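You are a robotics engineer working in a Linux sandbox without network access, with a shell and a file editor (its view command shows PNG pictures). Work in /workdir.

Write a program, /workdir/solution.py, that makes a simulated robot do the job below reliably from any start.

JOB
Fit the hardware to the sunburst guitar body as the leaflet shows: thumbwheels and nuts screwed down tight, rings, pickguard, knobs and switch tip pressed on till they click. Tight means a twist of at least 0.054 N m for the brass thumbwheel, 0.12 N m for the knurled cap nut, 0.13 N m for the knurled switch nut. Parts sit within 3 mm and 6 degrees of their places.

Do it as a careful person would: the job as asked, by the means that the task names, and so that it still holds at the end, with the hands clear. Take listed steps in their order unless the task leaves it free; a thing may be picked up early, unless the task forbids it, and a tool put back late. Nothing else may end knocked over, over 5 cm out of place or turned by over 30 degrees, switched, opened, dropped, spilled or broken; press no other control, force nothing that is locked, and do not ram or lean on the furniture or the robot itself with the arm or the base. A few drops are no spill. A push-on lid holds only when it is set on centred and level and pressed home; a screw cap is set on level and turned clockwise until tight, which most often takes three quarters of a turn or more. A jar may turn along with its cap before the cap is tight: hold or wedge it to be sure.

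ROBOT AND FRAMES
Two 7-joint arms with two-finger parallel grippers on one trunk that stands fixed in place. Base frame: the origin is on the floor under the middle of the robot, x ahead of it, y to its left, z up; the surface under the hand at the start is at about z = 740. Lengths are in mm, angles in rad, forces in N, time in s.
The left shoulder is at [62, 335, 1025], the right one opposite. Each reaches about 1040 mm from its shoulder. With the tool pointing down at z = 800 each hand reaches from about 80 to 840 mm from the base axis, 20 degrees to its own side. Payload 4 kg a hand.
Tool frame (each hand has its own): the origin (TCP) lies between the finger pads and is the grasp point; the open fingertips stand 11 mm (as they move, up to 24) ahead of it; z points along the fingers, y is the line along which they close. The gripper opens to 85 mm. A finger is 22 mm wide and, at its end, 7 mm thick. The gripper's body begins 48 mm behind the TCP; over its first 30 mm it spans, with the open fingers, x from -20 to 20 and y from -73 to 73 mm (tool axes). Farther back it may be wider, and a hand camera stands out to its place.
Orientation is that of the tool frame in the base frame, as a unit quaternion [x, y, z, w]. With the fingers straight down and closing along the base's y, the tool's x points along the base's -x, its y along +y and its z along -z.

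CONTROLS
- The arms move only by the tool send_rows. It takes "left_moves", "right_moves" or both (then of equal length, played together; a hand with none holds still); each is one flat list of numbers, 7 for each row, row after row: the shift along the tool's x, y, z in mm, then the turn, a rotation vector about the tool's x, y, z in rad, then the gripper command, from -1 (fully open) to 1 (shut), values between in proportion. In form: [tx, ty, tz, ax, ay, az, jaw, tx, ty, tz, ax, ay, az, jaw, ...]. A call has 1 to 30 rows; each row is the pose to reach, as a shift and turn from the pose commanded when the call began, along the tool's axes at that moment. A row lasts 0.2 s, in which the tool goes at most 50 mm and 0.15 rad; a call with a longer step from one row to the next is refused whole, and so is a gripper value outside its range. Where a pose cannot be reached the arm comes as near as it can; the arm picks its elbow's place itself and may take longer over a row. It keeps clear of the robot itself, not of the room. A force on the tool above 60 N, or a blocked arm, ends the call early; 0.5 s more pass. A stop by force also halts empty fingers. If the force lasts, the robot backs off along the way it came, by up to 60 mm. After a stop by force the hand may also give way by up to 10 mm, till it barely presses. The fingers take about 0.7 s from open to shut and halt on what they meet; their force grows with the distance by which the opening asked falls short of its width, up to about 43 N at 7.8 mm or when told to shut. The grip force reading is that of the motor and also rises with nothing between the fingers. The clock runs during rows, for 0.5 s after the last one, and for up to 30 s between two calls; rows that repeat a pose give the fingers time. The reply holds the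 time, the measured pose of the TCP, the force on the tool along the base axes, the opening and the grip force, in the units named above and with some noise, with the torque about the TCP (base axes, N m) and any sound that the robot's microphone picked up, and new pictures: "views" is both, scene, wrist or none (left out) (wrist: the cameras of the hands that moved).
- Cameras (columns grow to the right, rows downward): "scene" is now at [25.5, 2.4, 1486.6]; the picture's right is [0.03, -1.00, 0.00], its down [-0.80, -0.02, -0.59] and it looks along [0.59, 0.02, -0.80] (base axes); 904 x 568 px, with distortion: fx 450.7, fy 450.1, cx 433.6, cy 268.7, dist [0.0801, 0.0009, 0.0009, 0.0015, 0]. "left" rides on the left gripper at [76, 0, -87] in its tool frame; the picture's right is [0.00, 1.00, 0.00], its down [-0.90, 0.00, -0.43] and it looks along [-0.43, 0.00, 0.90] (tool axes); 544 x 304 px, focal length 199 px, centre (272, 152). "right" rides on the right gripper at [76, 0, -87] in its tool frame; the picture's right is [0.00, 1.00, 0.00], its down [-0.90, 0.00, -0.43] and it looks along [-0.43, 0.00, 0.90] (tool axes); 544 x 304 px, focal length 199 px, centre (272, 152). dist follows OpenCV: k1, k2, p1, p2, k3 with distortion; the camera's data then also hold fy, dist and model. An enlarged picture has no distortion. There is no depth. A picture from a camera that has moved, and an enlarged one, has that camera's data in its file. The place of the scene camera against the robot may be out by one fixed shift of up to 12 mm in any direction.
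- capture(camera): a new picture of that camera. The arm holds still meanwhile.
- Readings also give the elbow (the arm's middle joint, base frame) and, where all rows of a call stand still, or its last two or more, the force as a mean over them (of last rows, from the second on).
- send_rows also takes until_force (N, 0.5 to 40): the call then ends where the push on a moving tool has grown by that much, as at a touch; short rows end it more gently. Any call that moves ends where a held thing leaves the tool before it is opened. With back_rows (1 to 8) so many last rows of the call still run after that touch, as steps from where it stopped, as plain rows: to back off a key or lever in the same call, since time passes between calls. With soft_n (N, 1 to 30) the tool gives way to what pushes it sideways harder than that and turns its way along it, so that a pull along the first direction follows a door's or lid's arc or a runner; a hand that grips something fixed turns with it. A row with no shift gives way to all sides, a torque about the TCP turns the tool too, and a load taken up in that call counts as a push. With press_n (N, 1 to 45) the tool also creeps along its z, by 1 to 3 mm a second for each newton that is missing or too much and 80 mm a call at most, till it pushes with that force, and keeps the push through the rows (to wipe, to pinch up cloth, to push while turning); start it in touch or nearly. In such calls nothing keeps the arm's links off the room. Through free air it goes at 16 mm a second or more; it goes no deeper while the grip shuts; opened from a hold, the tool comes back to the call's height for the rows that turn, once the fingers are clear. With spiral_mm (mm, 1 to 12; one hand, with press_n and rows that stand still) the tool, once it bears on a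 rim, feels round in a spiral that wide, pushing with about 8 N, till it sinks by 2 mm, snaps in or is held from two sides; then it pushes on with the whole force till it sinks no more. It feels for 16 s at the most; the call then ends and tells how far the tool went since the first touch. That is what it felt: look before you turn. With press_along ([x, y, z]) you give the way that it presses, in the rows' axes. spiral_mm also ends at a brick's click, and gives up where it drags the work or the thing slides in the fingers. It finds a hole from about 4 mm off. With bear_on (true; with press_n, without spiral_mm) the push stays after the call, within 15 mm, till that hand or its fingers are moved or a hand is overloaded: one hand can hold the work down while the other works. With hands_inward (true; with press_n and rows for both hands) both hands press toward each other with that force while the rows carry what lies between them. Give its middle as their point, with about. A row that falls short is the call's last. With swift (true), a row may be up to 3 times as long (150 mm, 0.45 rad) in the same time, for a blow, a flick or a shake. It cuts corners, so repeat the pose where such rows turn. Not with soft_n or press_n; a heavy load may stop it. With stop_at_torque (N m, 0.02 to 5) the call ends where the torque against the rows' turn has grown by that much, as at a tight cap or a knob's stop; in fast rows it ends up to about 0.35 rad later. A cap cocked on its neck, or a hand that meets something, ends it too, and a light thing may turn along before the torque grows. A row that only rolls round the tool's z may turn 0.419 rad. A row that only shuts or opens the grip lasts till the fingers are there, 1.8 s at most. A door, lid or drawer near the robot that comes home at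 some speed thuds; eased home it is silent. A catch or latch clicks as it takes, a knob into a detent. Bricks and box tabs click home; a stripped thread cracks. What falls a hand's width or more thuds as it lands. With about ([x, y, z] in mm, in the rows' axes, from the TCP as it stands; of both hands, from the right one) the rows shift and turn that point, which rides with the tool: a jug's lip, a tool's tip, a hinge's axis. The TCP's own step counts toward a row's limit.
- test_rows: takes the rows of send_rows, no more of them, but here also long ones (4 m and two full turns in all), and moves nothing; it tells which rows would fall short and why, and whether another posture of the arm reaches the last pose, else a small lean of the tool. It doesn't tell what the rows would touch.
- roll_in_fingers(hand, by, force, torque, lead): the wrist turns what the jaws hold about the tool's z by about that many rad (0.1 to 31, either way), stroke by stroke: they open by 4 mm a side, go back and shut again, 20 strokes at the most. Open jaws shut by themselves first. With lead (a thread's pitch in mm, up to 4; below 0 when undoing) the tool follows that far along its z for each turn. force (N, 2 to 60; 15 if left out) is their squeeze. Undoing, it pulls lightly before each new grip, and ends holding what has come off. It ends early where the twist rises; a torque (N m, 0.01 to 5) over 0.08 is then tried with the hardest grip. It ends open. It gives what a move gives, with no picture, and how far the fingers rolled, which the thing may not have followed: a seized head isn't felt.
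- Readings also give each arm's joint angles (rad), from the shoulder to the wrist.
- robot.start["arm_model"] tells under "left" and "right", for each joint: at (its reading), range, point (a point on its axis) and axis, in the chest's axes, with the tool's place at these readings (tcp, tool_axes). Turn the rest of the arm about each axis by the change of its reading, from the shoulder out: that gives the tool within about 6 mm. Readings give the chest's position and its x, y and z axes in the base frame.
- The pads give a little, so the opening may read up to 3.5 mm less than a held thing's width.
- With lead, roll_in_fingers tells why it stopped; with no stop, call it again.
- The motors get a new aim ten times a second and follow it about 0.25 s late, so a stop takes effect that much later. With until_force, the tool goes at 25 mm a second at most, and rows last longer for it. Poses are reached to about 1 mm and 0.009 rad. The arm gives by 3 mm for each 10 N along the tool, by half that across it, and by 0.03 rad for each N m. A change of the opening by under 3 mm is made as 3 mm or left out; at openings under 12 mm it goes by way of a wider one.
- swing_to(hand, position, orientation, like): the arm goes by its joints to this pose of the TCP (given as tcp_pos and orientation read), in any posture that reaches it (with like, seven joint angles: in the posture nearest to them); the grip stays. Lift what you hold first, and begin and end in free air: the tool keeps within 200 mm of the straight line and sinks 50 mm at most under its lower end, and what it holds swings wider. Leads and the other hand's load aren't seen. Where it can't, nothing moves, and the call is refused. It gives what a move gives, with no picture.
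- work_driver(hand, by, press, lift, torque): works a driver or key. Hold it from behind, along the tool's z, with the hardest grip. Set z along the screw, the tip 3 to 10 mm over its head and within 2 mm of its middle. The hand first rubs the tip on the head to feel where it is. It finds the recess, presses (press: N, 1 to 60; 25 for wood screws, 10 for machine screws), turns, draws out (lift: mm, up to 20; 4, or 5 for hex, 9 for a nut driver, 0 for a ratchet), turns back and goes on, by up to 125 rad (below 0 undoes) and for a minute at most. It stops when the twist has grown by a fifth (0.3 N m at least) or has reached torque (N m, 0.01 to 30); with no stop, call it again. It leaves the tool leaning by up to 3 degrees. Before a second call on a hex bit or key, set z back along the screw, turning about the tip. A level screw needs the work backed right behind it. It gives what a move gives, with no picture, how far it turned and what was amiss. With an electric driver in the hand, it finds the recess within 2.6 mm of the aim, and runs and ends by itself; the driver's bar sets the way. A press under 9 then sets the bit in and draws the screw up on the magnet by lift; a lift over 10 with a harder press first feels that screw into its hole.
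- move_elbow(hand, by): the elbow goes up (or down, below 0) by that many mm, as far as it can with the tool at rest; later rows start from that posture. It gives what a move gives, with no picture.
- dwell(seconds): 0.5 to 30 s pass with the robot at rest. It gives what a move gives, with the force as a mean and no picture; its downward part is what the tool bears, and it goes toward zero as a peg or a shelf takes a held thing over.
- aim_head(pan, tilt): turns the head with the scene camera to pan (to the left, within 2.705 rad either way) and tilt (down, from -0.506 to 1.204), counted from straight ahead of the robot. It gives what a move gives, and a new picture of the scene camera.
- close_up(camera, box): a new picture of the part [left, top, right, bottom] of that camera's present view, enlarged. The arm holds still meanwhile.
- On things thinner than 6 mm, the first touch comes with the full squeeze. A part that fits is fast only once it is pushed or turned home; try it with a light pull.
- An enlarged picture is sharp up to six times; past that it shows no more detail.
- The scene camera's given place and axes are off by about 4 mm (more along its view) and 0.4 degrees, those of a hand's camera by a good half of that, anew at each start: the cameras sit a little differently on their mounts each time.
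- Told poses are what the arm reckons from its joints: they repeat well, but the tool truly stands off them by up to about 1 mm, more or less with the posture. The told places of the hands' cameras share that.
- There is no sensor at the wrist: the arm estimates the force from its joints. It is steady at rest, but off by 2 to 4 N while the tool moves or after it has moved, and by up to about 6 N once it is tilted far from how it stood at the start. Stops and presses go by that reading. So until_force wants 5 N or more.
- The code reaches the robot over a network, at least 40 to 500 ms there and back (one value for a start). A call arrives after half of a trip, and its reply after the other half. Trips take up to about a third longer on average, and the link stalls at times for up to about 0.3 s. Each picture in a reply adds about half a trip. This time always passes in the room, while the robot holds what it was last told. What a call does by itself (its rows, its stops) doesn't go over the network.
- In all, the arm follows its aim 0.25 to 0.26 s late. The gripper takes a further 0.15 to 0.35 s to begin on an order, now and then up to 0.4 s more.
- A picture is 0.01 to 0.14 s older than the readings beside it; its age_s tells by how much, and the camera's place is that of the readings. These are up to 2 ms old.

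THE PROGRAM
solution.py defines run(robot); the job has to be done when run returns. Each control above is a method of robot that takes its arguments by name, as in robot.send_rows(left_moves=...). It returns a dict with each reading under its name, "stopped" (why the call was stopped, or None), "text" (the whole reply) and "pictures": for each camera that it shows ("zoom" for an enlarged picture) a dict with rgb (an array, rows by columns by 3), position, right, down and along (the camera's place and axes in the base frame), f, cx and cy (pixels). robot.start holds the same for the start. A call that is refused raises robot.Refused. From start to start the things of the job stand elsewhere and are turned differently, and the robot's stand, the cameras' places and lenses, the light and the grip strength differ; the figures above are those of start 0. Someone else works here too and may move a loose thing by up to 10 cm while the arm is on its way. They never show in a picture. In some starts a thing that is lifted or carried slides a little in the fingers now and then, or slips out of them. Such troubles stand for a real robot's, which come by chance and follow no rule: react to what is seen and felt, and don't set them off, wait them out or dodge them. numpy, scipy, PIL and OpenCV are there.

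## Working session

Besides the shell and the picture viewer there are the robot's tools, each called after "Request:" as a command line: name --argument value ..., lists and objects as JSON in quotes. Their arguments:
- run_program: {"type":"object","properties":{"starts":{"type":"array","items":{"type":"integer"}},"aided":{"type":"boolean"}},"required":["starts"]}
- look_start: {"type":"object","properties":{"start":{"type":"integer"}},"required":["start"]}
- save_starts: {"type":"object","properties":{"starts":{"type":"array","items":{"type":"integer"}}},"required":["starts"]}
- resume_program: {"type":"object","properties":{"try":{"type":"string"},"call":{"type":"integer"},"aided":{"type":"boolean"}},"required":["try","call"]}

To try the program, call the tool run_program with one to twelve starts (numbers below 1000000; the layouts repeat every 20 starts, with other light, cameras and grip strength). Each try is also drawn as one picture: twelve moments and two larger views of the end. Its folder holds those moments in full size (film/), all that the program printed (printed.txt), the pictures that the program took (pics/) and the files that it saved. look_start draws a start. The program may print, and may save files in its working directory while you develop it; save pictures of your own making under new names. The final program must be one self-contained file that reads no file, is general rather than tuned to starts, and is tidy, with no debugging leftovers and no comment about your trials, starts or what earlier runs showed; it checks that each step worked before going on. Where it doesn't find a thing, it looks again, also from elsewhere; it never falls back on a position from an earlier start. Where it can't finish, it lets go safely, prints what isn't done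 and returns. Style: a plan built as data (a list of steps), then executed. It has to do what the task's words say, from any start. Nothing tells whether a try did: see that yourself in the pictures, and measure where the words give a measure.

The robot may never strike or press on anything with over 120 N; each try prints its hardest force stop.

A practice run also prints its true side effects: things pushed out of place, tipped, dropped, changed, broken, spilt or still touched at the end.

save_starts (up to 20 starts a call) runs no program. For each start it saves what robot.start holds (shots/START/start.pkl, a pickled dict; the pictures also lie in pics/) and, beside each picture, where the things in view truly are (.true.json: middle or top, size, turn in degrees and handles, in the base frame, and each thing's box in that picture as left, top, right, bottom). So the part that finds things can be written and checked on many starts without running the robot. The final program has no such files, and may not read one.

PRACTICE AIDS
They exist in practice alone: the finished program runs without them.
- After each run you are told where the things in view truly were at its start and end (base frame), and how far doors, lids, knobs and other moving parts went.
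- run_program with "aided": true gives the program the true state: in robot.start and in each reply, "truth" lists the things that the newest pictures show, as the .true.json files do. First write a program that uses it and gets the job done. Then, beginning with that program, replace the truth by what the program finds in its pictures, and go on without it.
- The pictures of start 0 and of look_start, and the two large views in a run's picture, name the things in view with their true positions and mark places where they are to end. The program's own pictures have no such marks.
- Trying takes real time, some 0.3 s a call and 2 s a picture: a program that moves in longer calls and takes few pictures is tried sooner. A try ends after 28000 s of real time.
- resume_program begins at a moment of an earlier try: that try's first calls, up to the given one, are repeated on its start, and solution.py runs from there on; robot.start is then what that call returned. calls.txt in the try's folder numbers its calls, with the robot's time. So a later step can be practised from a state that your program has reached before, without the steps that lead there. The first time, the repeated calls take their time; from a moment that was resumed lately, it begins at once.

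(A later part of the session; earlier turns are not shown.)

```bash
cd /workdir/dev; cat src/90_job.py
```

```text
# ---------------------------------------------------------------- the work

Thread = namedtuple("Thread", "pitch grip")
THREADS = {WHEEL: Thread(0.8, -0.3), CAP: Thread(1.0, 3.5), NUT: Thread(1.0, 2.2)}  # grip: fingertips over its home
SHALLOW_SEATS = (CAP, NUT)
STRADDLES = {RING: 76, WASHER: 20}  # openings for pressing a part down round what stands in its hole
STROKE = 4.4
SPARE_TURNS = 1.0
TIGHT_TORQUE = 0.22
ATTEMPTS = 18
PATIENCE = 900  # seconds for one step


class Step(namedtuple("Step", "kind spot heading let_go home finish")):
    """Set a part on a spot of the body. It is let go at one height over the face and ends at another."""

    def seat(self, height):
        return frame((*self.spot, FACE + height), (0, 0, self.heading))


class Job(Cell):
    def __init__(self, robot, plan):
        super().__init__(robot)
        self.todo = list(plan)
        self.taken_from = None
        self.failed_picks, self.seat_in_use = [], False

    def prepare(self):
        for arm in self.arms:
            self.persist(self.park, arm)
        self.persist(self.find_body)
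        self.survey(self.earlier_views)
        for arm in self.arms:
            self.persist(self.calibrate, arm)

    def persist(self, action, *arguments):
        """Do something, and after a mishap try it twice more."""
        for _ in range(2):
            try:
                return action(*arguments)
            except Trouble as trouble:
                print(f"Trying again: {trouble}")
                self.recover()
        return action(*arguments)

    def survey(self, views=None, wanted=None, ruled_out=(), by_hand=False):
        """Note where those parts of the remaining steps seem to lie that are not accounted for."""
        missing = Counter(step.kind for step in self.todo) - Counter(part.kind for part in self.loose)
        if not missing:
            return
        views = views or (self.hand_views() if by_hand else self.scene_views())
        sight = (views, views, self.bench) if by_hand else (views, self.earlier_views, self.bench_in_scene)
        if missing[wanted]:
            self.loose[:0] = spot_parts(*sight, self.floors, [wanted], self.on_rests + self.loose + ruled_out)
            missing[wanted] -= 1
        kinds = sorted(missing.elements(), key=PLAINEST_FIRST.index)
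        self.loose += spot_parts(*sight, self.floors, kinds, self.on_rests + self.loose)

    def measure(self, part, least):
        """The exact pose of a part that seems to lie near a pose, and the pictures' support; None if it isn't there."""
        kind, arm = part.kind, self.handiest(part.pose)
        points, rough = carry(part.pose, kind.shell), self.bench @ part.pose
        place, heading = kind.middle(rough), np.arctan2(-rough[0, 1], rough[1, 1])
        ground = cv2.erode(relief_of(self.boards + self.fitted_blocks(self.body), 0, self.body), np.ones((5, 5)))
        solid, near = ground * patch(BODY_OUTLINE), self.floors[patch(kind.footprint(part.pose), 18)]
        floors = {0, ON_MAT, ON_BOARD, FACE - CAVITY_DEPTH, FACE} & set(near) or {0}
        floors |= set(np.arange(FACE, FACE + 27, 4)) if FACE in floors else set()

        def fit(sort, upset):
            levels = sorted(floors | ({ON_REST} if ON_BOARD in floors and sort in ON_RESTS else set()))
            return locate(sort, views, place, heading, np.add(TABLE, levels), upset,
                          lambda at: clearance(inverse(self.bench) @ at, sort.shell, solid) > -2.5)

        views = self.look(arm, points, 24)
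        pose, support = fit(kind, 1)
        if support < least + 0.12 or tilt_of(pose) > 0.7:
            views += self.look(arm, points, 24, anew=True)
            pose, support = fit(kind, 2)
        rivals = {other for other in PLAINEST_FIRST if other.colour == kind.colour and other.round == kind.round}
        if support < least or (support < 0.5 and any(fit(other, 0)[1] > support + 0.05 for other in rivals - {kind})):
            return None
        pose = inverse(self.bench) @ pose
        sunk = -clearance(pose, kind.shell, ground)
        return moved(pose, sunk * (0 < sunk < 2.5) * UP), support

    def forget(self, part):
        """Strike off what was taken for loose parts at the place of this part."""
        covered = patch(part.kind.footprint(part.pose), 3)
        self.loose = [other for other in self.loose if not read_chart(covered, other.pose[:3, 3])]

    def find(self, kind):
        """Find and measure a loose part of this kind, looking again and from elsewhere if need be."""
        ruled_out = []
        for attempt in range(8):
            self.survey(wanted=kind, ruled_out=ruled_out, by_hand=attempt >= 5)
            part = next(part for part in self.loose if part.kind is kind)
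            misses = sum(gap(pick, part.pose)[0] < 50 for pick in self.failed_picks) * (attempt < 5)
            found = self.measure(part, 0.34 + 0.06 * min(misses, 2))
            self.loose = [other for other in self.loose if other is not part and (found or attempt == 0)]
            if found:
                part = Part(kind, found[0])
                self.forget(part)
                return part, found[1]
            ruled_out = [] if attempt == 4 else ruled_out + [part]
        raise Trouble(f"the {kind.name} was not found")

    def plan_move(self, part, seat):
        """A grip that takes the part to its seat, or first to a stage from which that is clearly easier.

        Returns the grip and that stage, if any.
        """
        kind, upset = part.kind, tilt_of(part.pose) > 0.6
        turns = np.array(kind.turns)

        def grip_for(source, goals, penalties=0.0, limit=np.inf, upset=False):
            return best_grip(Part(kind, source), goals, penalties, self.arms, self.bench, reliefs, self.failed_picks,
                             limit, upset)

        for margins in ((1.5, 5), (0, 1.5)):
            reliefs = self.reliefs(margins)
            best = grip_for(part.pose, seat @ turns), None
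            limit = best[0].cost - 0.6
            for stage in stages(kind, self.arms, self.bench, reliefs[0], upset) if limit > 0.4 else ():
                onward = grip_for(stage, seat @ turns, limit=limit)
                if onward.arm:
                    goals, penalties = tumbles(kind, stage) if upset else (stage @ turns, 0.0)
                    relay = grip_for(part.pose, moved(goals, DROP * UP), penalties, limit - onward.cost, upset)
                    if relay.arm:
                        best, limit = (relay, stage), relay.cost + onward.cost - 0.3
            if best[0].arm:
                return best
        raise Trouble(f"no way to take hold of the {kind.name}")

    def pick(self, part, support, grip):
        kind, arm = part.kind, grip.arm
        pose, tool = self.bench @ part.pose, self.bench @ grip.pick
        self.take_over(arm)
        arm.jaws(grip.width + 2 * grip.play)
        self.travel(arm, arm.eased(lifted(tool, HOVER)))
        views = [arm.picture(carry(pose, kind.shell), 12)]
        now = search(kind.edges, views, [pose], lattice(4, 0.6), 0.6, [0.7, 0.7, 0.3, 0.005, 0.005, kind.yaw / 5])[0]
        if all_round_support(kind.edges, views, now) < max(0.65 * support, 0.26):
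            raise Trouble(f"the {kind.name} is no longer where it was")
        tool = moved(tool, (kind.middle(now) - kind.middle(pose)) * [1, 1, 0])
        arm.line(lifted(tool, 28), 8)
        if kind.height < 5 and clearance(grip.pick, gripper_points(grip.width), self.floors) < 1.5:
            arm.line(moved(tool, -4 * UP), 1.2, until_force=6)  # a thin part is taken with the fingertips on its floor
        else:
            arm.line(tool, 2.5, until_force=8)
        if (arm.pose - tool)[2, 3] > 2.5:
            raise Trouble(f"the fingers met something over the {kind.name}")
        grasp = grip.grasp @ frame((inverse(tool) @ arm.pose)[:3, 3] * [1, 0, 1])
        arm.jaws(0)
        if not -4 < arm.reading("gripper_width") - grip.width < 2:
            raise Trouble(f"the fingers did not close on the {kind.name}")
        if not arm.pulls_free():
            raise Trouble(f"the {kind.name} is stuck")
        arm.load, self.taken_from = Load(kind, inverse(grasp), grip.width), grip.pick @ inverse(grip.grasp)
        self.seat_in_use = False
        if kind in ON_RESTS and abs(kind.levels(part.pose)[0] - ON_REST) < 2.5:
            self.on_rests.append(part)
        arm.rise(35)

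    def check_load(self, arm):
        """Measure how the part sits in the fingers."""
        kind, pose = arm.load.kind, arm.pose @ arm.load.pose
        view = arm.picture(carry(pose, kind.shell), 12)
        pose, support = refit_held(kind, view, arm.pose @ arm.load.pose)
        if support > 0.25:
            arm.load = arm.load._replace(pose=inverse(arm.pose) @ pose)

    def let_go(self, arm):
        width, arm.load = arm.load.width, None
        arm.jaws(width + 2 * PARTING)
        arm.rise(45)

    def lay_down(self, arm, goal, landing):
        """Lower the held part to a pose and let go, so that it comes to rest as in the landing pose."""
        kind = arm.load.kind
        self.travel(arm, arm.eased(moved(self.bench @ goal @ inverse(arm.load.pose), 40 * UP)))
        self.check_load(arm)
        tool = self.bench @ goal @ inverse(arm.load.pose)
        arm.line(moved(tool, 14 * UP), 8)
        arm.line(moved(tool, -(DROP + 0.5) * UP), 1.5, until_force=6)
        self.loose.insert(0, Part(kind, landing))
        self.on_rests = [part for part in self.on_rests if gap(part.pose, goal)[0] > 5]
        self.let_go(arm)

    def sight_seat(self, arm, step, turn):
        """Measure from the loaded hand where the step's seat is. Returns its pose and the height of what stands there."""
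        kind, seat, marks = step.kind, step.seat(step.let_go), self.landmarks()
        marks = posed_edges(marks[read_chart(patch(kind.footprint(seat), 3), marks)], inverse(seat))
        expected, relief = self.bench @ self.body @ seat, self.reliefs()[1]
        tool = expected @ turn @ inverse(arm.load.pose)
        for rise in (10, 25, 45, 70, 100, 140):
            stops = [arm.eased(moved(tool @ frame((-15, y * (38 + kind.width / 2), -30)), rise * UP)) for y in (-1, 1)]
            if self.headroom(arm, stops, relief).min() > 5:
                break
        views = self.pictures_from(arm, stops, carry(expected, marks[:, :3]), 13)
        guesses = [expected @ spin(angle) for angle in ([0] if kind.round else [0, -0.025, 0.025])]
        found, support = search(marks, views, guesses, lattice(8, 0.4, (-1, 0, 1)), 0.4,
                                [1, 1, 0.5, 1e-4, 1e-4, kind.yaw / 8], keep=3)
        if support < 0.3:
            raise Trouble(f"the seat of the {kind.name} is not to be seen")
        self.body = levelled(inverse(self.bench) @ found @ inverse(seat), 0)
        return found, marks[:, 2].max()

    def insert(self, arm, step, turn):
        """Line the held part up with its seat by sight and lower it there. Tells whether it went on."""
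        seat, entry = self.sight_seat(arm, step, turn)
        self.check_load(arm)
        tool, shallow = seat @ turn @ inverse(arm.load.pose), step.kind in SHALLOW_SEATS
        self.travel(arm, arm.eased(moved(tool, (entry + 22) * UP)))
        arm.creep_to(tool, entry + np.array([12, 7, 3]))
        self.seat_in_use = True
        stopped = arm.line(moved(tool, 0.35 * (arm.pose - tool)[:3, 3] * [1, 1, 0] - 4 * shallow * UP), 1.2,
                           until_force=7)
        if shallow or stopped or (arm.pose - tool)[2, 3] > 1.8:
            arm.send(np.zeros((8, 6)), press_n=9, spiral_mm=4, press_along=(-arm.pose[2, :3]).tolist())
        miss = (arm.pose - tool)[:3, 3]
        if (-12 < miss[2] < 3.5 and np.linalg.norm(miss[:2]) < 6) or not arm.pulls_free():
            return True
        arm.rise(30)
        return False

    def place(self, step):
        """Bring a part to the step's seat, by way of stages if need be, and let go of it there."""
        seat = self.body @ step.seat(step.let_go)
        for _ in range(4):
            part, support = self.find(step.kind)
            if not self.seat_in_use and gap(part.pose, seat)[0] < 6:
                self.seat_in_use = True
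                return
            grip = None
            try:
                grip, stage = self.plan_move(part, seat)
                self.pick(part, support, grip)
            except Trouble:
                self.loose.append(part)
                self.failed_picks += [grip.pick] if grip else []
                raise
            self.link.sounds.clear()
            if stage is not None:
                self.lay_down(grip.arm, grip.goal, stage)
            elif any(self.insert(grip.arm, step, inverse(seat) @ grip.goal) for _ in range(3)):
                return self.let_go(grip.arm)
            else:
                break
        raise Trouble(f"the {step.kind.name} could not be brought onto its seat")

    def inspect(self, step):
        """The pose on the bench of the part on the step's seat, or None if it isn't there or is askew."""
        kind = step.kind
        edges = kind.edges[kind.edges[:, 2] >= -step.home]
        shifts = lattice(4, 0.5, np.arange(-1, step.let_go - step.home + 3, 0.7))
        for anew in (False, True):
            if anew:
                self.follow_body()
            seat = self.body @ step.seat(step.home)
            views = self.look(self.handiest(seat), carry(seat, edges[:, :3]), 12, anew)
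            pose, support = search(edges, views, [self.bench @ seat], shifts, 0.5, [1, 1, 1, 0.01, 0.01, kind.yaw / 3])
            pose = inverse(self.bench) @ pose
            in_place = np.linalg.norm((pose - seat)[:2, 3]) < 4.5 and gap(pose, seat)[1] < 0.1
            if in_place and support > (0.38 if kind.round else 0.5):
                return pose
        return None

    def screw(self, step, pose):
        """Turn the part down its whole thread, till the hardest grip slips on it. Tells whether it resists a twist."""
        kind, arm, thread = step.kind, self.busy_arm, THREADS[step.kind]
        spot = carry(self.bench, (*pose[:2, 3], FACE + step.home + thread.grip))
        axis = arm.posed(spot + fingertips(kind.width) * UP, 0)[:3, 2]
        start, opening = arm.posed(spot - fingertips(kind.width) * axis, STROKE / 2, axis), kind.width + 8
        self.travel(arm, arm.eased(moved(start, 40 * UP)))
        arm.jaws(opening)
        arm.creep_to(start, (28, 20))
        if arm.line(start, 2.5, until_force=8) and gap(arm.pose, start)[0] > 2.5:
            raise Trouble(f"the fingers met something over the {kind.name}")

        def strokes(angles, opening, push=0.0):
            return [(0, 0, push, 0, 0, angle, opening) for angle in angles]

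        turns = (min(pose[2, 3] - FACE + 2, step.let_go) - step.home) / thread.pitch + SPARE_TURNS
        for stroke in range(int(np.ceil(turns * 2 * np.pi / STROKE))):
            if gap(arm.pose, start)[0] > 1:
                arm.line(start, 2)
            push = 1.0 * (stroke == 0)
            arm.send(strokes([0], 0) + strokes(np.linspace(0, STROKE, 14), 0, push)
                     + strokes(np.linspace(STROKE, 0, 12), opening, push) + strokes([0], opening))
        resists = False
        for _ in range(3):
            arm.jaws(0)
            held = arm.reading("gripper_width") > kind.width - 5
            resists = held and arm.send(strokes(np.linspace(0.07, 0.7, 10), 0), stop_at_torque=TIGHT_TORQUE)
            if resists or not held:
                break
        arm.jaws(opening)
        arm.rise(45)
        return resists

    def press(self, step, pose):
        """Push straight down on the part with the fingertips. Tells whether it has clicked."""
        kind, arm, opening = step.kind, self.busy_arm, STRADDLES.get(step.kind, 0)
        tip = self.bench @ levelled(pose, pose[2, 3] + kind.height + fingertips(opening))
        tools = [tip @ spin(heading) @ POINT_DOWN for heading in np.arange(0, 6.2, 0.5 if kind.round else np.pi)]
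        tool = min(tools, key=lambda tool: abs(arm.roll(tool) - np.clip(arm.roll_now, -1.4, 1.4)))
        self.travel(arm, arm.eased(moved(tool, 30 * UP)))
        arm.jaws(opening)
        tool = arm.eased(tool)
        for force in (30, 40):
            arm.creep_to(tool, (14, 8, 4))
            arm.line(moved(tool, -0.7 * force * UP), 0.8, until_force=force)
            clicked = step.finish is None or any(re.search("snap|click", sound) for sound in self.link.sounds)
            if clicked:
                break
        arm.rise(45)
        return clicked

    def recover(self):
        """Get the working hand clear, put back what it still holds, and park it."""
        for _ in range(3):
            arm = self.busy_arm
            try:
                if arm:
                    if not arm.load:
                        arm.jaws(min(round(arm.reading("gripper_width")) + 8, WIDE_OPEN))
                    arm.rise(np.clip(TABLE + 125 - arm.pose[2, 3], 0, 60))
                    if arm.load:
                        self.lay_down(arm, self.taken_from, self.taken_from)
                    self.park(arm)
                return
            except Trouble as trouble:
                print(f"While getting clear: {trouble}")

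    def carry_out(self, step):
        """Do one step, making good what goes wrong on the way."""
        self.failed_picks, self.seat_in_use = [], False
        self.earlier_views = self.persist(self.scene_views)
        finished, finishes, troubled = False, 0, False
        deadline = self.link.state["t"] + PATIENCE
        for _ in takewhile(lambda _: self.link.state["t"] < deadline, range(ATTEMPTS)):
            try:
                if troubled:
                    troubled = False
                    self.follow_body()
                pose = self.inspect(step) if self.seat_in_use else None
                if pose is not None and pose[2, 3] < FACE + step.home + 1.8 and (finished or finishes == 3):
                    self.fitted.append(Part(step.kind, step.seat(step.home)))
                    return self.forget(Part(step.kind, pose))
                if pose is not None and finishes < 3:
                    finished, finishes = (step.finish or Job.press)(self, step, pose), finishes + 1
                else:
                    if self.seat_in_use:
                        self.loose.insert(0, Part(step.kind, self.body @ step.seat(step.let_go)))
                    finished, finishes = step.finish is None, 0
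                    self.place(step)
            except Trouble as trouble:
                print(f"{step.kind.name}: {trouble}")
                troubled = True
                self.recover()
        raise Trouble(f"the {step.kind.name} could not be fitted")


CROSSWISE = np.pi / 2

PLAN = [
    *(Step(WHEEL, spot, 0, 8.0, 3.0, Job.screw) for spot in POSTS),
    Step(TAIL, (0, 151), CROSSWISE, 3.0, 2.0, None),
    Step(BRIDGE, (0, 101), CROSSWISE, 8.0, 7.0, None),
    *(Step(CAP, spot, 0, 20.1, 14.0, Job.screw) for spot in STUDS),
    *(Step(PICKUP, spot, CROSSWISE, -8.5, -11.0, None) for spot in CAVITIES),
    *(Step(RING, spot, CROSSWISE, 2.5, 0.0, Job.press) for spot in CAVITIES),
    Step(GUARD, (-74, -49), 0, 9.6, 6.0, Job.press),
    *(Step(kind, spot, 0, 4.0, 2.3, Job.press) for kind, spot in zip((BLACK, GOLD, GOLD), POTS)),
    Step(WASHER, SWITCH, 0, 4.5, 0.2, None),
    Step(NUT, SWITCH, 0, 8.7, 1.7, Job.screw),
    Step(TIP, SWITCH, 0, 18.3, 15.8, Job.press),
]


def run(robot):
    job = Job(robot, PLAN)
    try:
        job.prepare()
        while job.todo:
            job.carry_out(job.todo[0])
            job.todo.pop(0)
    except Trouble as trouble:
        print(f"Stopped: {trouble}. Not fitted: {', '.join(step.kind.name for step in job.todo)}.")
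    job.recover()
```

```bash
cd /workdir/dev; cat src/10_view.py src/20_fit.py src/30_parts.py src/40_locate.py
```

```text
# ---------------------------------------------------------------- pictures

CAMERA_AT = (76.0, 0.0, -87.0)
EDGE_BINS = 8


class View:
    """A picture with its camera; tool and mount refine the place of a hand camera."""

    def __init__(self, picture, tool=None, mount=np.eye(4)):
        self.rgb = picture["rgb"]
        self.f = picture["f"]
        self.centre = np.array([picture["cx"], picture["cy"]]) - 0.5
        axes = np.array([picture[k] for k in ("right", "down", "along")]).T
        origin = picture["position"] if tool is None else carry(tool, CAMERA_AT)
        self.told = frame(origin, Rotation.from_matrix(axes).as_rotvec())
        self.camera = self.told @ mount
        self.smooth = cv2.GaussianBlur(20 * np.sqrt(self.rgb.astype(np.float32) + 8), (0, 0), 0.8)

    def pixels(self, seen):
        """Pixels of points that are given in the camera's axes."""
        return seen[..., :2] / np.maximum(seen[..., 2:], 1.0) * self.f + self.centre

    def project(self, points):
        return self.pixels(carry(inverse(self.camera), points))

    def box_round(self, seen, margin):
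        """The part of the picture that holds points, given in the camera's axes, with a margin in mm."""
        size = np.array(self.rgb.shape[1::-1])
        corners = np.vstack([self.pixels(seen + (k * margin, k * margin, 0)) for k in (-1, 1)])
        low, high = np.clip([corners.min(0), corners.max(0)], 0, size)
        half = np.maximum(high - low, size / 6) / 2
        middle = np.clip((low + high) / 2, half, size - half)
        return [int(round(v)) for v in (*(middle - half), *(middle + half))]

    def covers(self, pixels, margin=3):
        return ((pixels > margin) & (pixels < np.array(self.rgb.shape[1::-1]) - 1 - margin)).all(-1)

    def sample(self, image, pixels):
        return cv2.remap(image, pixels.astype(np.float32), None, cv2.INTER_LINEAR, borderMode=cv2.BORDER_REPLICATE)

    def nearest_edges(self, pixels, normals, reach):
        """For each pixel, the offset along its normal to the likeliest edge, and that edge's weight."""
        offsets = np.arange(-reach - 1, reach + 1.01, 0.5)
        line = pixels[:, None] + offsets[:, None] * normals[:, None]
        along = normals[:, None, ::-1] * [1, -1]
        colours = sum(self.sample(self.smooth, line + k * along) for k in (-1.5, 0, 1.5)) / 3
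        slope = np.linalg.norm(colours[:, 2:] - colours[:, :-2], axis=2)
        before, here, after = slope[:, :-2], slope[:, 1:-1], slope[:, 2:]
        peaks = here * (here >= before) * (here > after)
        offsets = offsets[2:-2]
        best = np.arange(len(pixels)), (np.sqrt(peaks) * np.exp(-(offsets / reach) ** 2)).argmax(1)
        bend = np.minimum(before[best] - 2 * here[best] + after[best], -1e-6)
        offset = offsets[best[1]] + np.clip(0.25 * (before[best] - after[best]) / bend, -0.5, 0.5)
        return offset, peaks[best] ** 2 / (peaks[best] ** 2 + 25) * self.covers(pixels)

    def edge_maps(self, scale):
        """Edge strength of the shrunk picture, one map for each direction of the normal."""
        small = cv2.resize(self.smooth, None, fx=scale, fy=scale, interpolation=cv2.INTER_AREA)
        gx, gy = (cv2.Sobel(small, cv2.CV_32F, dx, 1 - dx) / 8 for dx in (1, 0))
        total = np.sqrt((gx ** 2 + gy ** 2).sum(2)) + 1e-3
        maps = []
        for angle in np.arange(EDGE_BINS) * np.pi / EDGE_BINS:
            slope = np.linalg.norm(gx * np.cos(angle) + gy * np.sin(angle), axis=2)
            maps.append(cv2.GaussianBlur((slope / total) ** 6 * slope / (slope + 6), (0, 0), 1.0))
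        return np.array(maps, np.float32)


# ---------------------------------------------------------------- edge models
# A model is an array of edge samples: point, tangent, the normals of the two faces
# that meet there, and a flag for a mere limb of a round face.

def rim(core, spacing, step):
    """Feet on a convex core outline with their outward normals, and which of them lie on a bend."""
    core = np.array(core, float)
    if len(core) == 1:
        angles = np.arange(0, 2 * np.pi - 1e-6, step / 2)
        return np.repeat(core, len(angles), 0), angles, np.full(len(angles), step / 2)
    samples = []
    for a, b, c in zip(core, np.roll(core, -1, 0), np.roll(core, -2, 0)):
        out, onward = (np.arctan2(-v[0], v[1]) for v in (b - a, c - b))
        count = max(1, round(np.linalg.norm(b - a) / spacing))
        samples += [(*(a + (b - a) * (i + 0.5) / count), out, 0) for i in range(count)]
        bend = (onward - out) % (2 * np.pi)
        count = max(1, round(bend / step / 2))
        samples += [(*b, out + bend * (i + 0.5) / count, bend / count) for i in range(count)]
    samples = np.array(samples)
    return samples[:, :2], samples[:, 2], samples[:, 3]


def swept(core, profile, spacing=3.0, step=np.pi / 12):
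    """Edges of the solid whose section at each (radius, height) is the core grown by that radius.

    The profile runs with the solid on its left; its first and last points only give the end faces.
    """
    feet, angles, bends = rim(core, spacing, step)
    profile = np.array(profile, float)
    runs = unit(np.diff(profile, axis=0))

    def lifted(r, z, turn=0.0):
        return np.c_[r * np.cos(angles + turn), r * np.sin(angles + turn), np.full(len(angles), z)]

    base, edges = np.c_[feet, np.zeros(len(feet))], []
    for i in range(1, len(profile) - 1):
        faces = [lifted(dz, -dr) for dr, dz in runs[i - 1:i + 1]]
        edges.append(np.c_[base + lifted(*profile[i]), lifted(1, 0, np.pi / 2), faces[0], faces[1], 0 * angles])
        if i < len(profile) - 2:
            (dr, dz), count = runs[i], int(np.linalg.norm(profile[i + 1] - profile[i]) / spacing * 2)
            for k in (np.arange(count) + 0.5) / max(count, 1):
                point = base + lifted(*(profile[i] + k * (profile[i + 1] - profile[i])))
                sides = [lifted(dz, -dr, turn) for turn in (-bends / 2, bends / 2)]
                edges.append(np.c_[point, lifted(dr, dz), sides[0], sides[1], 1 + 0 * angles][bends > 0])
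    return np.vstack(edges)


def marking(core, radius, z, facing=1, spacing=3.0, step=np.pi / 4):
    """The outline of a hole or patch on a face that looks up (1) or down (-1)."""
    edges = swept(core, [(radius + 1, z), (radius, z), (radius - 1, z)], spacing, step)
    edges[:, [8, 11]] = facing
    return edges


def box(x, y):
    return [(x, -y), (x, y), (-x, y), (-x, -y)]


def posed_edges(edges, pose):
    vectors = edges[:, 3:12].reshape(-1, 3) @ pose[:3, :3].T
    return np.c_[carry(pose, edges[:, :3]), vectors.reshape(-1, 9), edges[:, 12]]


def in_sight(edges, seen):
    """The edge samples that show when the model stands at pose seen in a camera's axes."""
    to_eye = inverse(seen)[:3, 3] - edges[:, :3]
    first, second = ((edges[:, i:i + 3] * to_eye).sum(1) > 0 for i in (6, 9))
    return edges[np.where(edges[:, 12] > 0, first != second, first | second)]


def drawn(edges, seen, view):
    """Pixels of edge samples and their normals in the picture."""
    pixels = view.pixels(carry(seen, edges[:, :3]))
    along = unit(view.pixels(carry(seen, edges[:, :3] + 0.1 * edges[:, 3:6])) - pixels)
    return pixels, along[:, ::-1] * [-1, 1]


# ---------------------------------------------------------------- fitting models to pictures

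def refine(edges, views, stand, spread, reaches=(8, 5, 3, 2, 2)):
    """Fit the numbers x that lay the model on the pictures' edges.

    stand(x) gives the model's pose in each view's camera axes; x is expected within spread of zero.
    Returns x and the share of the model's edges that the pictures bear out.
    """
    spread = np.array(spread, float)
    x = np.zeros(len(spread))
    for reach in reaches:
        found = []
        for view, seen in zip(views, stand(x)):
            shown = in_sight(edges, seen)
            pixels, normals = drawn(shown, seen, view)
            inside = view.covers(pixels)
            if inside.sum() < 10:
                return x, 0.0
            pixels, normals = pixels[inside], normals[inside]
            offsets, weights = view.nearest_edges(pixels, normals, reach)
            found.append((shown[inside, :3], pixels + offsets[:, None] * normals, normals, weights))

        def misses(at):
            return np.concatenate([((view.pixels(carry(seen, points)) - goals) * across).sum(1)
                                   for view, seen, (points, goals, across, _) in zip(views, stand(at), found)])

        weights, miss = np.concatenate([f[3] for f in found]), misses(x)
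        slopes = np.array([misses(x + 1e-3 * change) - miss for change in np.diag(spread)]).T * 1e3
        step = np.zeros(len(x))
        for _ in range(5):
            trust = weights / (1 + ((miss + slopes @ step) / max(0.6, reach / 4)) ** 2)
            normal = slopes.T @ (slopes * trust[:, None]) + 4 * np.eye(len(x))
            step = np.linalg.solve(normal, -slopes.T @ (trust * miss) - 4 * x / spread)
        x = x + step * spread
    return x, float(np.mean(weights * np.exp(-((miss + slopes @ step) / 1.5) ** 2)))


def settle(edges, views, pose, spread, reaches=(8, 5, 3, 2, 2)):
    """The pose near the given one, by spread along and about its own axes, that fits best."""
    seen = [inverse(view.camera) @ pose for view in views]
    x, support = refine(edges, views, lambda x: [s @ frame(x[:3], x[3:]) for s in seen], spread, reaches)
    return pose @ frame(x[:3], x[3:]), support


def lattice(reach, step, rises=(0,)):
    """Level shifts within reach, at each of the rises."""
    marks = np.arange(-(reach // step), reach // step + 1) * step
    return np.array([(x, y, z) for x in marks for y in marks if np.hypot(x, y) <= reach for z in rises], float)


def scan(edges, view, poses, shifts, grain):
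    """How much edge the picture, seen at about grain mm a pixel, has under each pose with each shift."""
    back = inverse(view.camera)
    depth = np.clip(carry(back @ poses[0], edges[:, :3])[:, 2].mean(), 100, None)
    scale = min(1.0, depth / view.f / grain)
    maps = np.pad(view.edge_maps(scale), ((0, 0), (1, 1), (0, 0)))
    rows, stack = maps.shape[1], np.vstack(maps)
    steps = (shifts @ back[:3, :3].T).T.astype(np.float32)[:, None]
    cx, cy = ((view.centre + 0.5) * scale - 0.5).astype(np.float32)
    scores = np.zeros((len(poses), len(shifts)))
    for i, pose in enumerate(poses):
        shown = in_sight(edges, back @ pose)
        shown = shown[view.covers(view.pixels(carry(back @ pose, shown[:, :3])))]
        shown = shown[::len(shown) // min(400, max(90, 3000 // len(poses))) + 1]
        if len(shown) >= 10:
            normals = drawn(shown, back @ pose, view)[1]
            bins = np.round(np.arctan2(normals[:, 1], normals[:, 0]) / np.pi * EDGE_BINS) % EDGE_BINS
            x, y, z = carry(back @ pose, shown[:, :3]).T.astype(np.float32)[:, :, None] + steps
            zoom = np.float32(view.f * scale) / z
            down = np.clip(y * zoom + (cy + 1), 0, rows - 1) + (rows * bins[:, None]).astype(np.float32)
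            groups = np.float32(bins // 2 == np.arange(EDGE_BINS // 2)[:, None])
            sums = groups @ cv2.remap(stack, x * zoom + cx, down, cv2.INTER_LINEAR)
            scores[i] = (np.sqrt(sums).sum(0) / np.sqrt(groups.sum(1)).sum()) ** 2
    return scores


def likely_fits(edges, views, poses, shifts, grain, spread, keep):
    """Try the poses with all shifts and settle the most promising. Returns their poses and supports."""
    scores = sum(scan(edges, view, poses, shifts, grain) for view in views)
    starts = [moved(poses[i], shifts[scores[i].argmax()]) for i in np.argsort(-scores.max(1))[:keep]]
    return [settle(edges, views, start, spread) for start in starts]


def search(edges, views, poses, shifts, grain, spread, keep=1):
    return max(likely_fits(edges, views, poses, shifts, grain, spread, keep), key=lambda fit: fit[1])


def all_round_support(edges, views, pose):
    """The support of those edges that run in the least supported direction; a mere straight line has none."""
    angles, weakest = np.arange(6) * np.pi / 6, []
    for view in views:
        seen = inverse(view.camera) @ pose
        pixels, normals = drawn(in_sight(edges, seen), seen, view)
        offsets, weights = view.nearest_edges(pixels, normals, 2)
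        shares = (normals @ [np.cos(angles), np.sin(angles)]) ** 6 + 1e-3
        weakest.append((weights * np.exp(-(offsets / 1.5) ** 2) @ shares / shares.sum(0)).min())
    return float(np.mean(weakest))


# ---------------------------------------------------------------- the hardware

POINT = [(0, 0)]


class Kind:
    """One sort of part. Its frame has the origin in the middle of the underside; a long part lies along y."""

    def __init__(self, name, colour, core, profile, details=(), turns=2):
        self.name, self.colour = name, colour
        self.round = len(core) == 1
        self.yaw = 1e-6 if self.round else 0.05
        self.turns = [spin(angle) for angle in np.linspace(0, 2 * np.pi, 24 if self.round else turns, endpoint=False)]
        ends = [(profile[0][0] - 1, profile[0][1]), *profile, (profile[-1][0] - 1, profile[-1][1])]
        shell = swept(core, ends, 3.0 if self.round else 2.5)
        self.edges = np.vstack([shell, *details])
        self.shell = shell[:, :3]
        self.height = self.edges[:, 2].max()
        self.width = np.ptp(self.shell[np.abs(self.shell[:, 1]) <= 11, 0])
        radii, heights = np.transpose(profile)
        marks = np.linspace(0, heights[-1], 100)
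        self.waist = marks[np.interp(marks, heights, radii) > radii.max() - 0.4][[0, -1]]

    def footprint(self, pose):
        return hull(carry(pose, self.shell))

    def middle(self, pose):
        return carry(pose, (0, 0, self.height / 2))

    def levels(self, pose):
        """The heights of the part's lowest and highest point."""
        heights = carry(pose, self.edges[:, :3])[:, 2]
        return heights.min(), heights.max()


Part = namedtuple("Part", "kind pose")


def bores(places, radius, top=None):
    """The mouths of holes in a part's underside, and in its top if they go through."""
    return [marking([place], radius, z, facing, step=np.pi / 8)
            for place in places for z, facing in ((0, -1), (top, 1)) if z is not None]


SADDLES = [swept(np.add(box(2.15, 3.4), (0, y)), [(0, 9), (0.5, 9), (0.5, 13.2), (0, 13.2)])
           for y in np.linspace(-25.55, 25.55, 6)]
POLES = [marking([(x, y)], 2.5, 23.7) for x in (-8.55, 8.55) for y in np.linspace(-25.75, 25.75, 6)]
GUARD_CORE = [(16.8, -48.6), (16.7, 67.7), (3.1, 65), (-13.65, 33.7), (-21.25, -50.2), (-1.8, -61.15)]
KNOB = POINT, [(12.45, 0), (12.45, 11.5), (11.5, 14.46)], bores(POINT, 3.3)

WHEEL = Kind("thumbwheel", "gold", POINT, [(9.1, 0), (9.1, 4)], bores(POINT, 2.77, 4))
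TAIL = Kind("tailpiece", "pale", [(0, -41.8), (0, 41.8)], [(9.5, 0), (9.5, 10), (7.47, 12)],
            bores([(0, -41), (0, 41)], 3.35, 12))
BRIDGE = Kind("bridge", "mixed", [(0, -38.2), (0, 38.2)], [(6.4, 0), (6.4, 8.5), (5.9, 9)],
              bores([(0, -37), (0, 37)], 2.75, 9) + SADDLES)
CAP = Kind("cap nut", "pale", POINT, [(8.05, 0), (8.05, 10.4), (6.45, 12)], 2 * bores(POINT, 3.7))
PICKUP = Kind("pickup", "dark", box(16, 32), [(3, 0), (3, 22), (1, 23.5)], [marking(box(15, 31.1), 0.5, 23.5)] + POLES)
RING = Kind("pickup ring", "pale", box(20.5, 41.5), [(3, 0), (3, 8)],
            [swept(box(18.25, 34.35), [(2.5, 8), (1.5, 8), (1.5, 0), (2.5, 0)], 2.5)])
GUARD = Kind("pickguard", "dark", GUARD_CORE, [(5.5, 0), (5.5, 3)],
             [marking(GUARD_CORE, 4.2, 3, spacing=2.5), *2 * bores([(3, 46), (-7, -46)], 2.3, 3)], turns=1)
BLACK = Kind("black knob", "dark", *KNOB)
GOLD = Kind("gold knob", "gold", *KNOB)
WASHER = Kind("switch washer", "pale", POINT, [(16.9, 0), (16.9, 1.6)], bores(POINT, 6.31, 1.6))
NUT = Kind("switch nut", "pale", POINT, [(9.05, 0), (9.05, 6)], bores(POINT, 6.3, 6))
TIP = Kind("switch tip", "amber", POINT, [(4.93, 0), (5.95, 10.3), (5.48, 14.7), (2.97, 16.9)], bores(POINT, 2.2))

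PLAINEST_FIRST = [GUARD, RING, PICKUP, TAIL, BRIDGE, WASHER, GOLD, BLACK, WHEEL, NUT, CAP, TIP]
ON_RESTS = [WHEEL, WASHER, NUT, GUARD]
REVERSIBLE = [WHEEL, WASHER, NUT, RING]


# ---------------------------------------------------------------- the guitar body
# The body's frame has its origin on the table top midway between the pickup cavities, the tail toward +y.

def post(x, y, *profile):
    """Edges of a pin on the body, from its (radius, height over the body's face) corners."""
    corners = [(r, FACE + z) for r, z in profile]
    return swept([(x, y)], [(corners[0][0] + 1, corners[0][1]), *corners, (0, corners[-1][1])], step=np.pi / 8)


FACE = 45.0
STUDS = [(-41, 151), (41, 151)]
POSTS = [(-37, 101), (37, 101)]
POTS = [(-100.4, 177), (-113, 121), (-98, 65)]
PINS = [(-71, -3), (-81, -95)]
CAVITIES = [(0, 46.9), (0, -46.9)]
HOLLOWS = [*((34.5, 18.5, place) for place in CAVITIES), (27.5, 50, (0, -140))]  # with the neck pocket
CAVITY_DEPTH = 11.0
SWITCH = (85.8, -115)
UPRIGHTS = {
    **{p: post(*p, (6.37, 1.1), (2.99, 1.1), (2.99, 19.3), (2.0, 20.9)) for p in STUDS},
    **{p: post(*p, (4.41, 0), (4.41, 2.2), (2.5, 2.2), (2.5, 19.2), (1.52, 20.9)) for p in POSTS},
    **{p: post(*p, (2.96, 2.1), (2.96, 11.85), (1.8, 13.1)) for p in POTS},
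    **{p: post(*p, (4.37, 0), (4.37, 5.1), (1.98, 5.1), (1.98, 10.8), (1.1, 11.8)) for p in PINS},
    SWITCH: post(*SWITCH, (5.97, 1), (5.97, 9), (3, 9), (3, 15), (1.9, 15), (1.9, 25.1), (1.05, 26)),
}
BODY_EDGES = np.vstack([*UPRIGHTS.values(),
                        *(marking(np.add(box(33.45, 17.57), p), 2, FACE, spacing=1.2) for p in CAVITIES)])
BODY_OUTLINE = [(0, 232), (36, 230), (69, 222), (103, 208), (131, 187), (145, 165), (151, 130), (149, 98), (138, 70),
                (117, 35), (104, 7), (101, -14), (105, -42), (121, -87), (130, -130), (125, -161), (112, -186),
                (96, -194), (81, -187), (61, -165), (41, -156), (27, -161), (-30, -161), (-36, -138), (-52, -129),
                (-94, -134), (-115, -128), (-122, -108), (-119, -77), (-106, -35), (-102, -7), (-108, 21), (-134, 63),
                (-150, 98), (-154, 130), (-146, 165), (-129, 189), (-99, 210), (-62, 224), (-30, 231)]


# ---------------------------------------------------------------- measuring with the hand cameras

def calibrate(views, body):
    """The camera's mount and the body's pose, from views taken with the wrist rolled differently."""
    guesses = [moved(body, rise * UP) @ spin(turn) for rise in (-6, -3, 0, 3, 6) for turn in (-0.02, 0, 0.02)]
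    loose = [2, 2, 2, 0.005, 0.005, 0.01]
    singles = [search(BODY_EDGES, [view], guesses, lattice(32, 1.2), 0.9, loose, keep=3)[0] for view in views]
    marks = np.array([(x, y, FACE) for x in (-60, 60) for y in (-30, 100)])
    spread = np.array([3, 3, 3, 0.005, 0.005, 0.005, 20, 20, 0.05])

    def unpack(x):
        return frame(x[:3], x[3:6]), body @ frame((x[6], x[7], 0), (0, 0, x[8]))

    def stand(x):
        mount, pose = unpack(x)
        return [inverse(view.told @ mount) @ pose for view in views]

    def misses(x):
        return np.concatenate([(carry(seen, marks) - carry(inverse(view.camera) @ single, marks)).ravel()
                               for view, seen, single in zip(views, stand(x), singles)] + [x / spread / 2])

    first = least_squares(misses, np.zeros(9), x_scale=spread).x
    more, support = refine(BODY_EDGES, views, lambda x: stand(first + x), spread, (5, 4, 3, 2, 2))
    return (*unpack(first + more), support)


def attitudes(kind, heading, upset):
    """Ways in which a loose part may lie: level (upset 0), leaning (1) or anyhow (2; a round part from 1 on)."""
    most = 90 if kind in REVERSIBLE else 180
    if not kind.round:
        rolls = np.radians([(0,), (-30, -15, 0, 15, 30), range(-most, most, 15)][upset])
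        pitches = [(0,), (-0.16, 0, 0.16), (-0.32, -0.16, 0, 0.16, 0.32)][upset]
        ends = (0, np.pi) if upset == 2 and len(kind.turns) == 1 else (0,)
        return [spin(heading + turn + end) @ frame(turn=(pitch, 0, 0)) @ frame(turn=(0, roll, 0))
                for turn in np.radians(np.arange(-12, 13, 4)) for end in ends for roll in rolls for pitch in pitches]
    ways = []
    for tilt in np.radians(np.arange(0, most * bool(upset) + 1, 15)):
        count = max(1, round(24 * np.sin(tilt)))
        ways += [frame(turn=tilt * spin(2 * np.pi * i / count)[:3, 0]) for i in range(count)]
    return ways


def locate(kind, views, place, heading, floors, upset, possible):
    """The pose of a loose part that rests on one of the floors near place, and how well the pictures bear it out."""
    poses = [moved(way, np.r_[(place - kind.middle(way))[:2], TABLE - kind.levels(way)[0]])
             for way in attitudes(kind, heading, upset)]
    grain = 0.7 if kind.round else 1.0
    shifts = lattice(20, 1.3 * grain, np.subtract(floors, TABLE))

    def best(starts, spread, keep):
        fits = likely_fits(kind.edges, views, starts, shifts, grain, spread, keep)
        return max(((pose, possible(pose) * all_round_support(kind.edges, views, pose)) for pose, _ in fits),
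                   key=lambda fit: fit[1])

    flat = best([pose for pose in poses if abs(pose[2, 2]) > 0.9999], [1, 1, 0.3, 0.004, 0.004, kind.yaw], 3)
    free = best(poses, [1, 1, 1, 0.12, 0.12, kind.yaw], 16)
    return flat if flat[1] > free[1] - 0.06 else free


def refit_held(kind, view, pose):
    """The pose of a part between the fingers, where it may have slid or pivoted from the given one.

    One picture tells depth poorly, so the part is taken to be at its old height unless that fits clearly worse.
    """
    pivot = frame((0, 0, kind.waist.mean()))
    pivoted = [pose @ pivot @ frame(turn=(a, 0, 0)) @ inverse(pivot) for a in np.radians(np.arange(-40, 41, 5))]
    stayed = search(kind.edges, [view], [pose], np.outer(np.arange(-2, 2.1, 0.25), pose[:3, 1]), 0.4,
                    [0.3, 1, 0.02, 0.002, 0.005, kind.yaw / 3])
    slid = search(kind.edges, [view], pivoted, lattice(14, 0.8)[:, [2, 0, 1]] @ pose[:3, :3].T, 0.6,
                  [0.3, 1.5, 1, 0.08, 0.01, kind.yaw / 3], keep=4)
    return stayed if stayed[1] > slid[1] - 0.1 else slid
```

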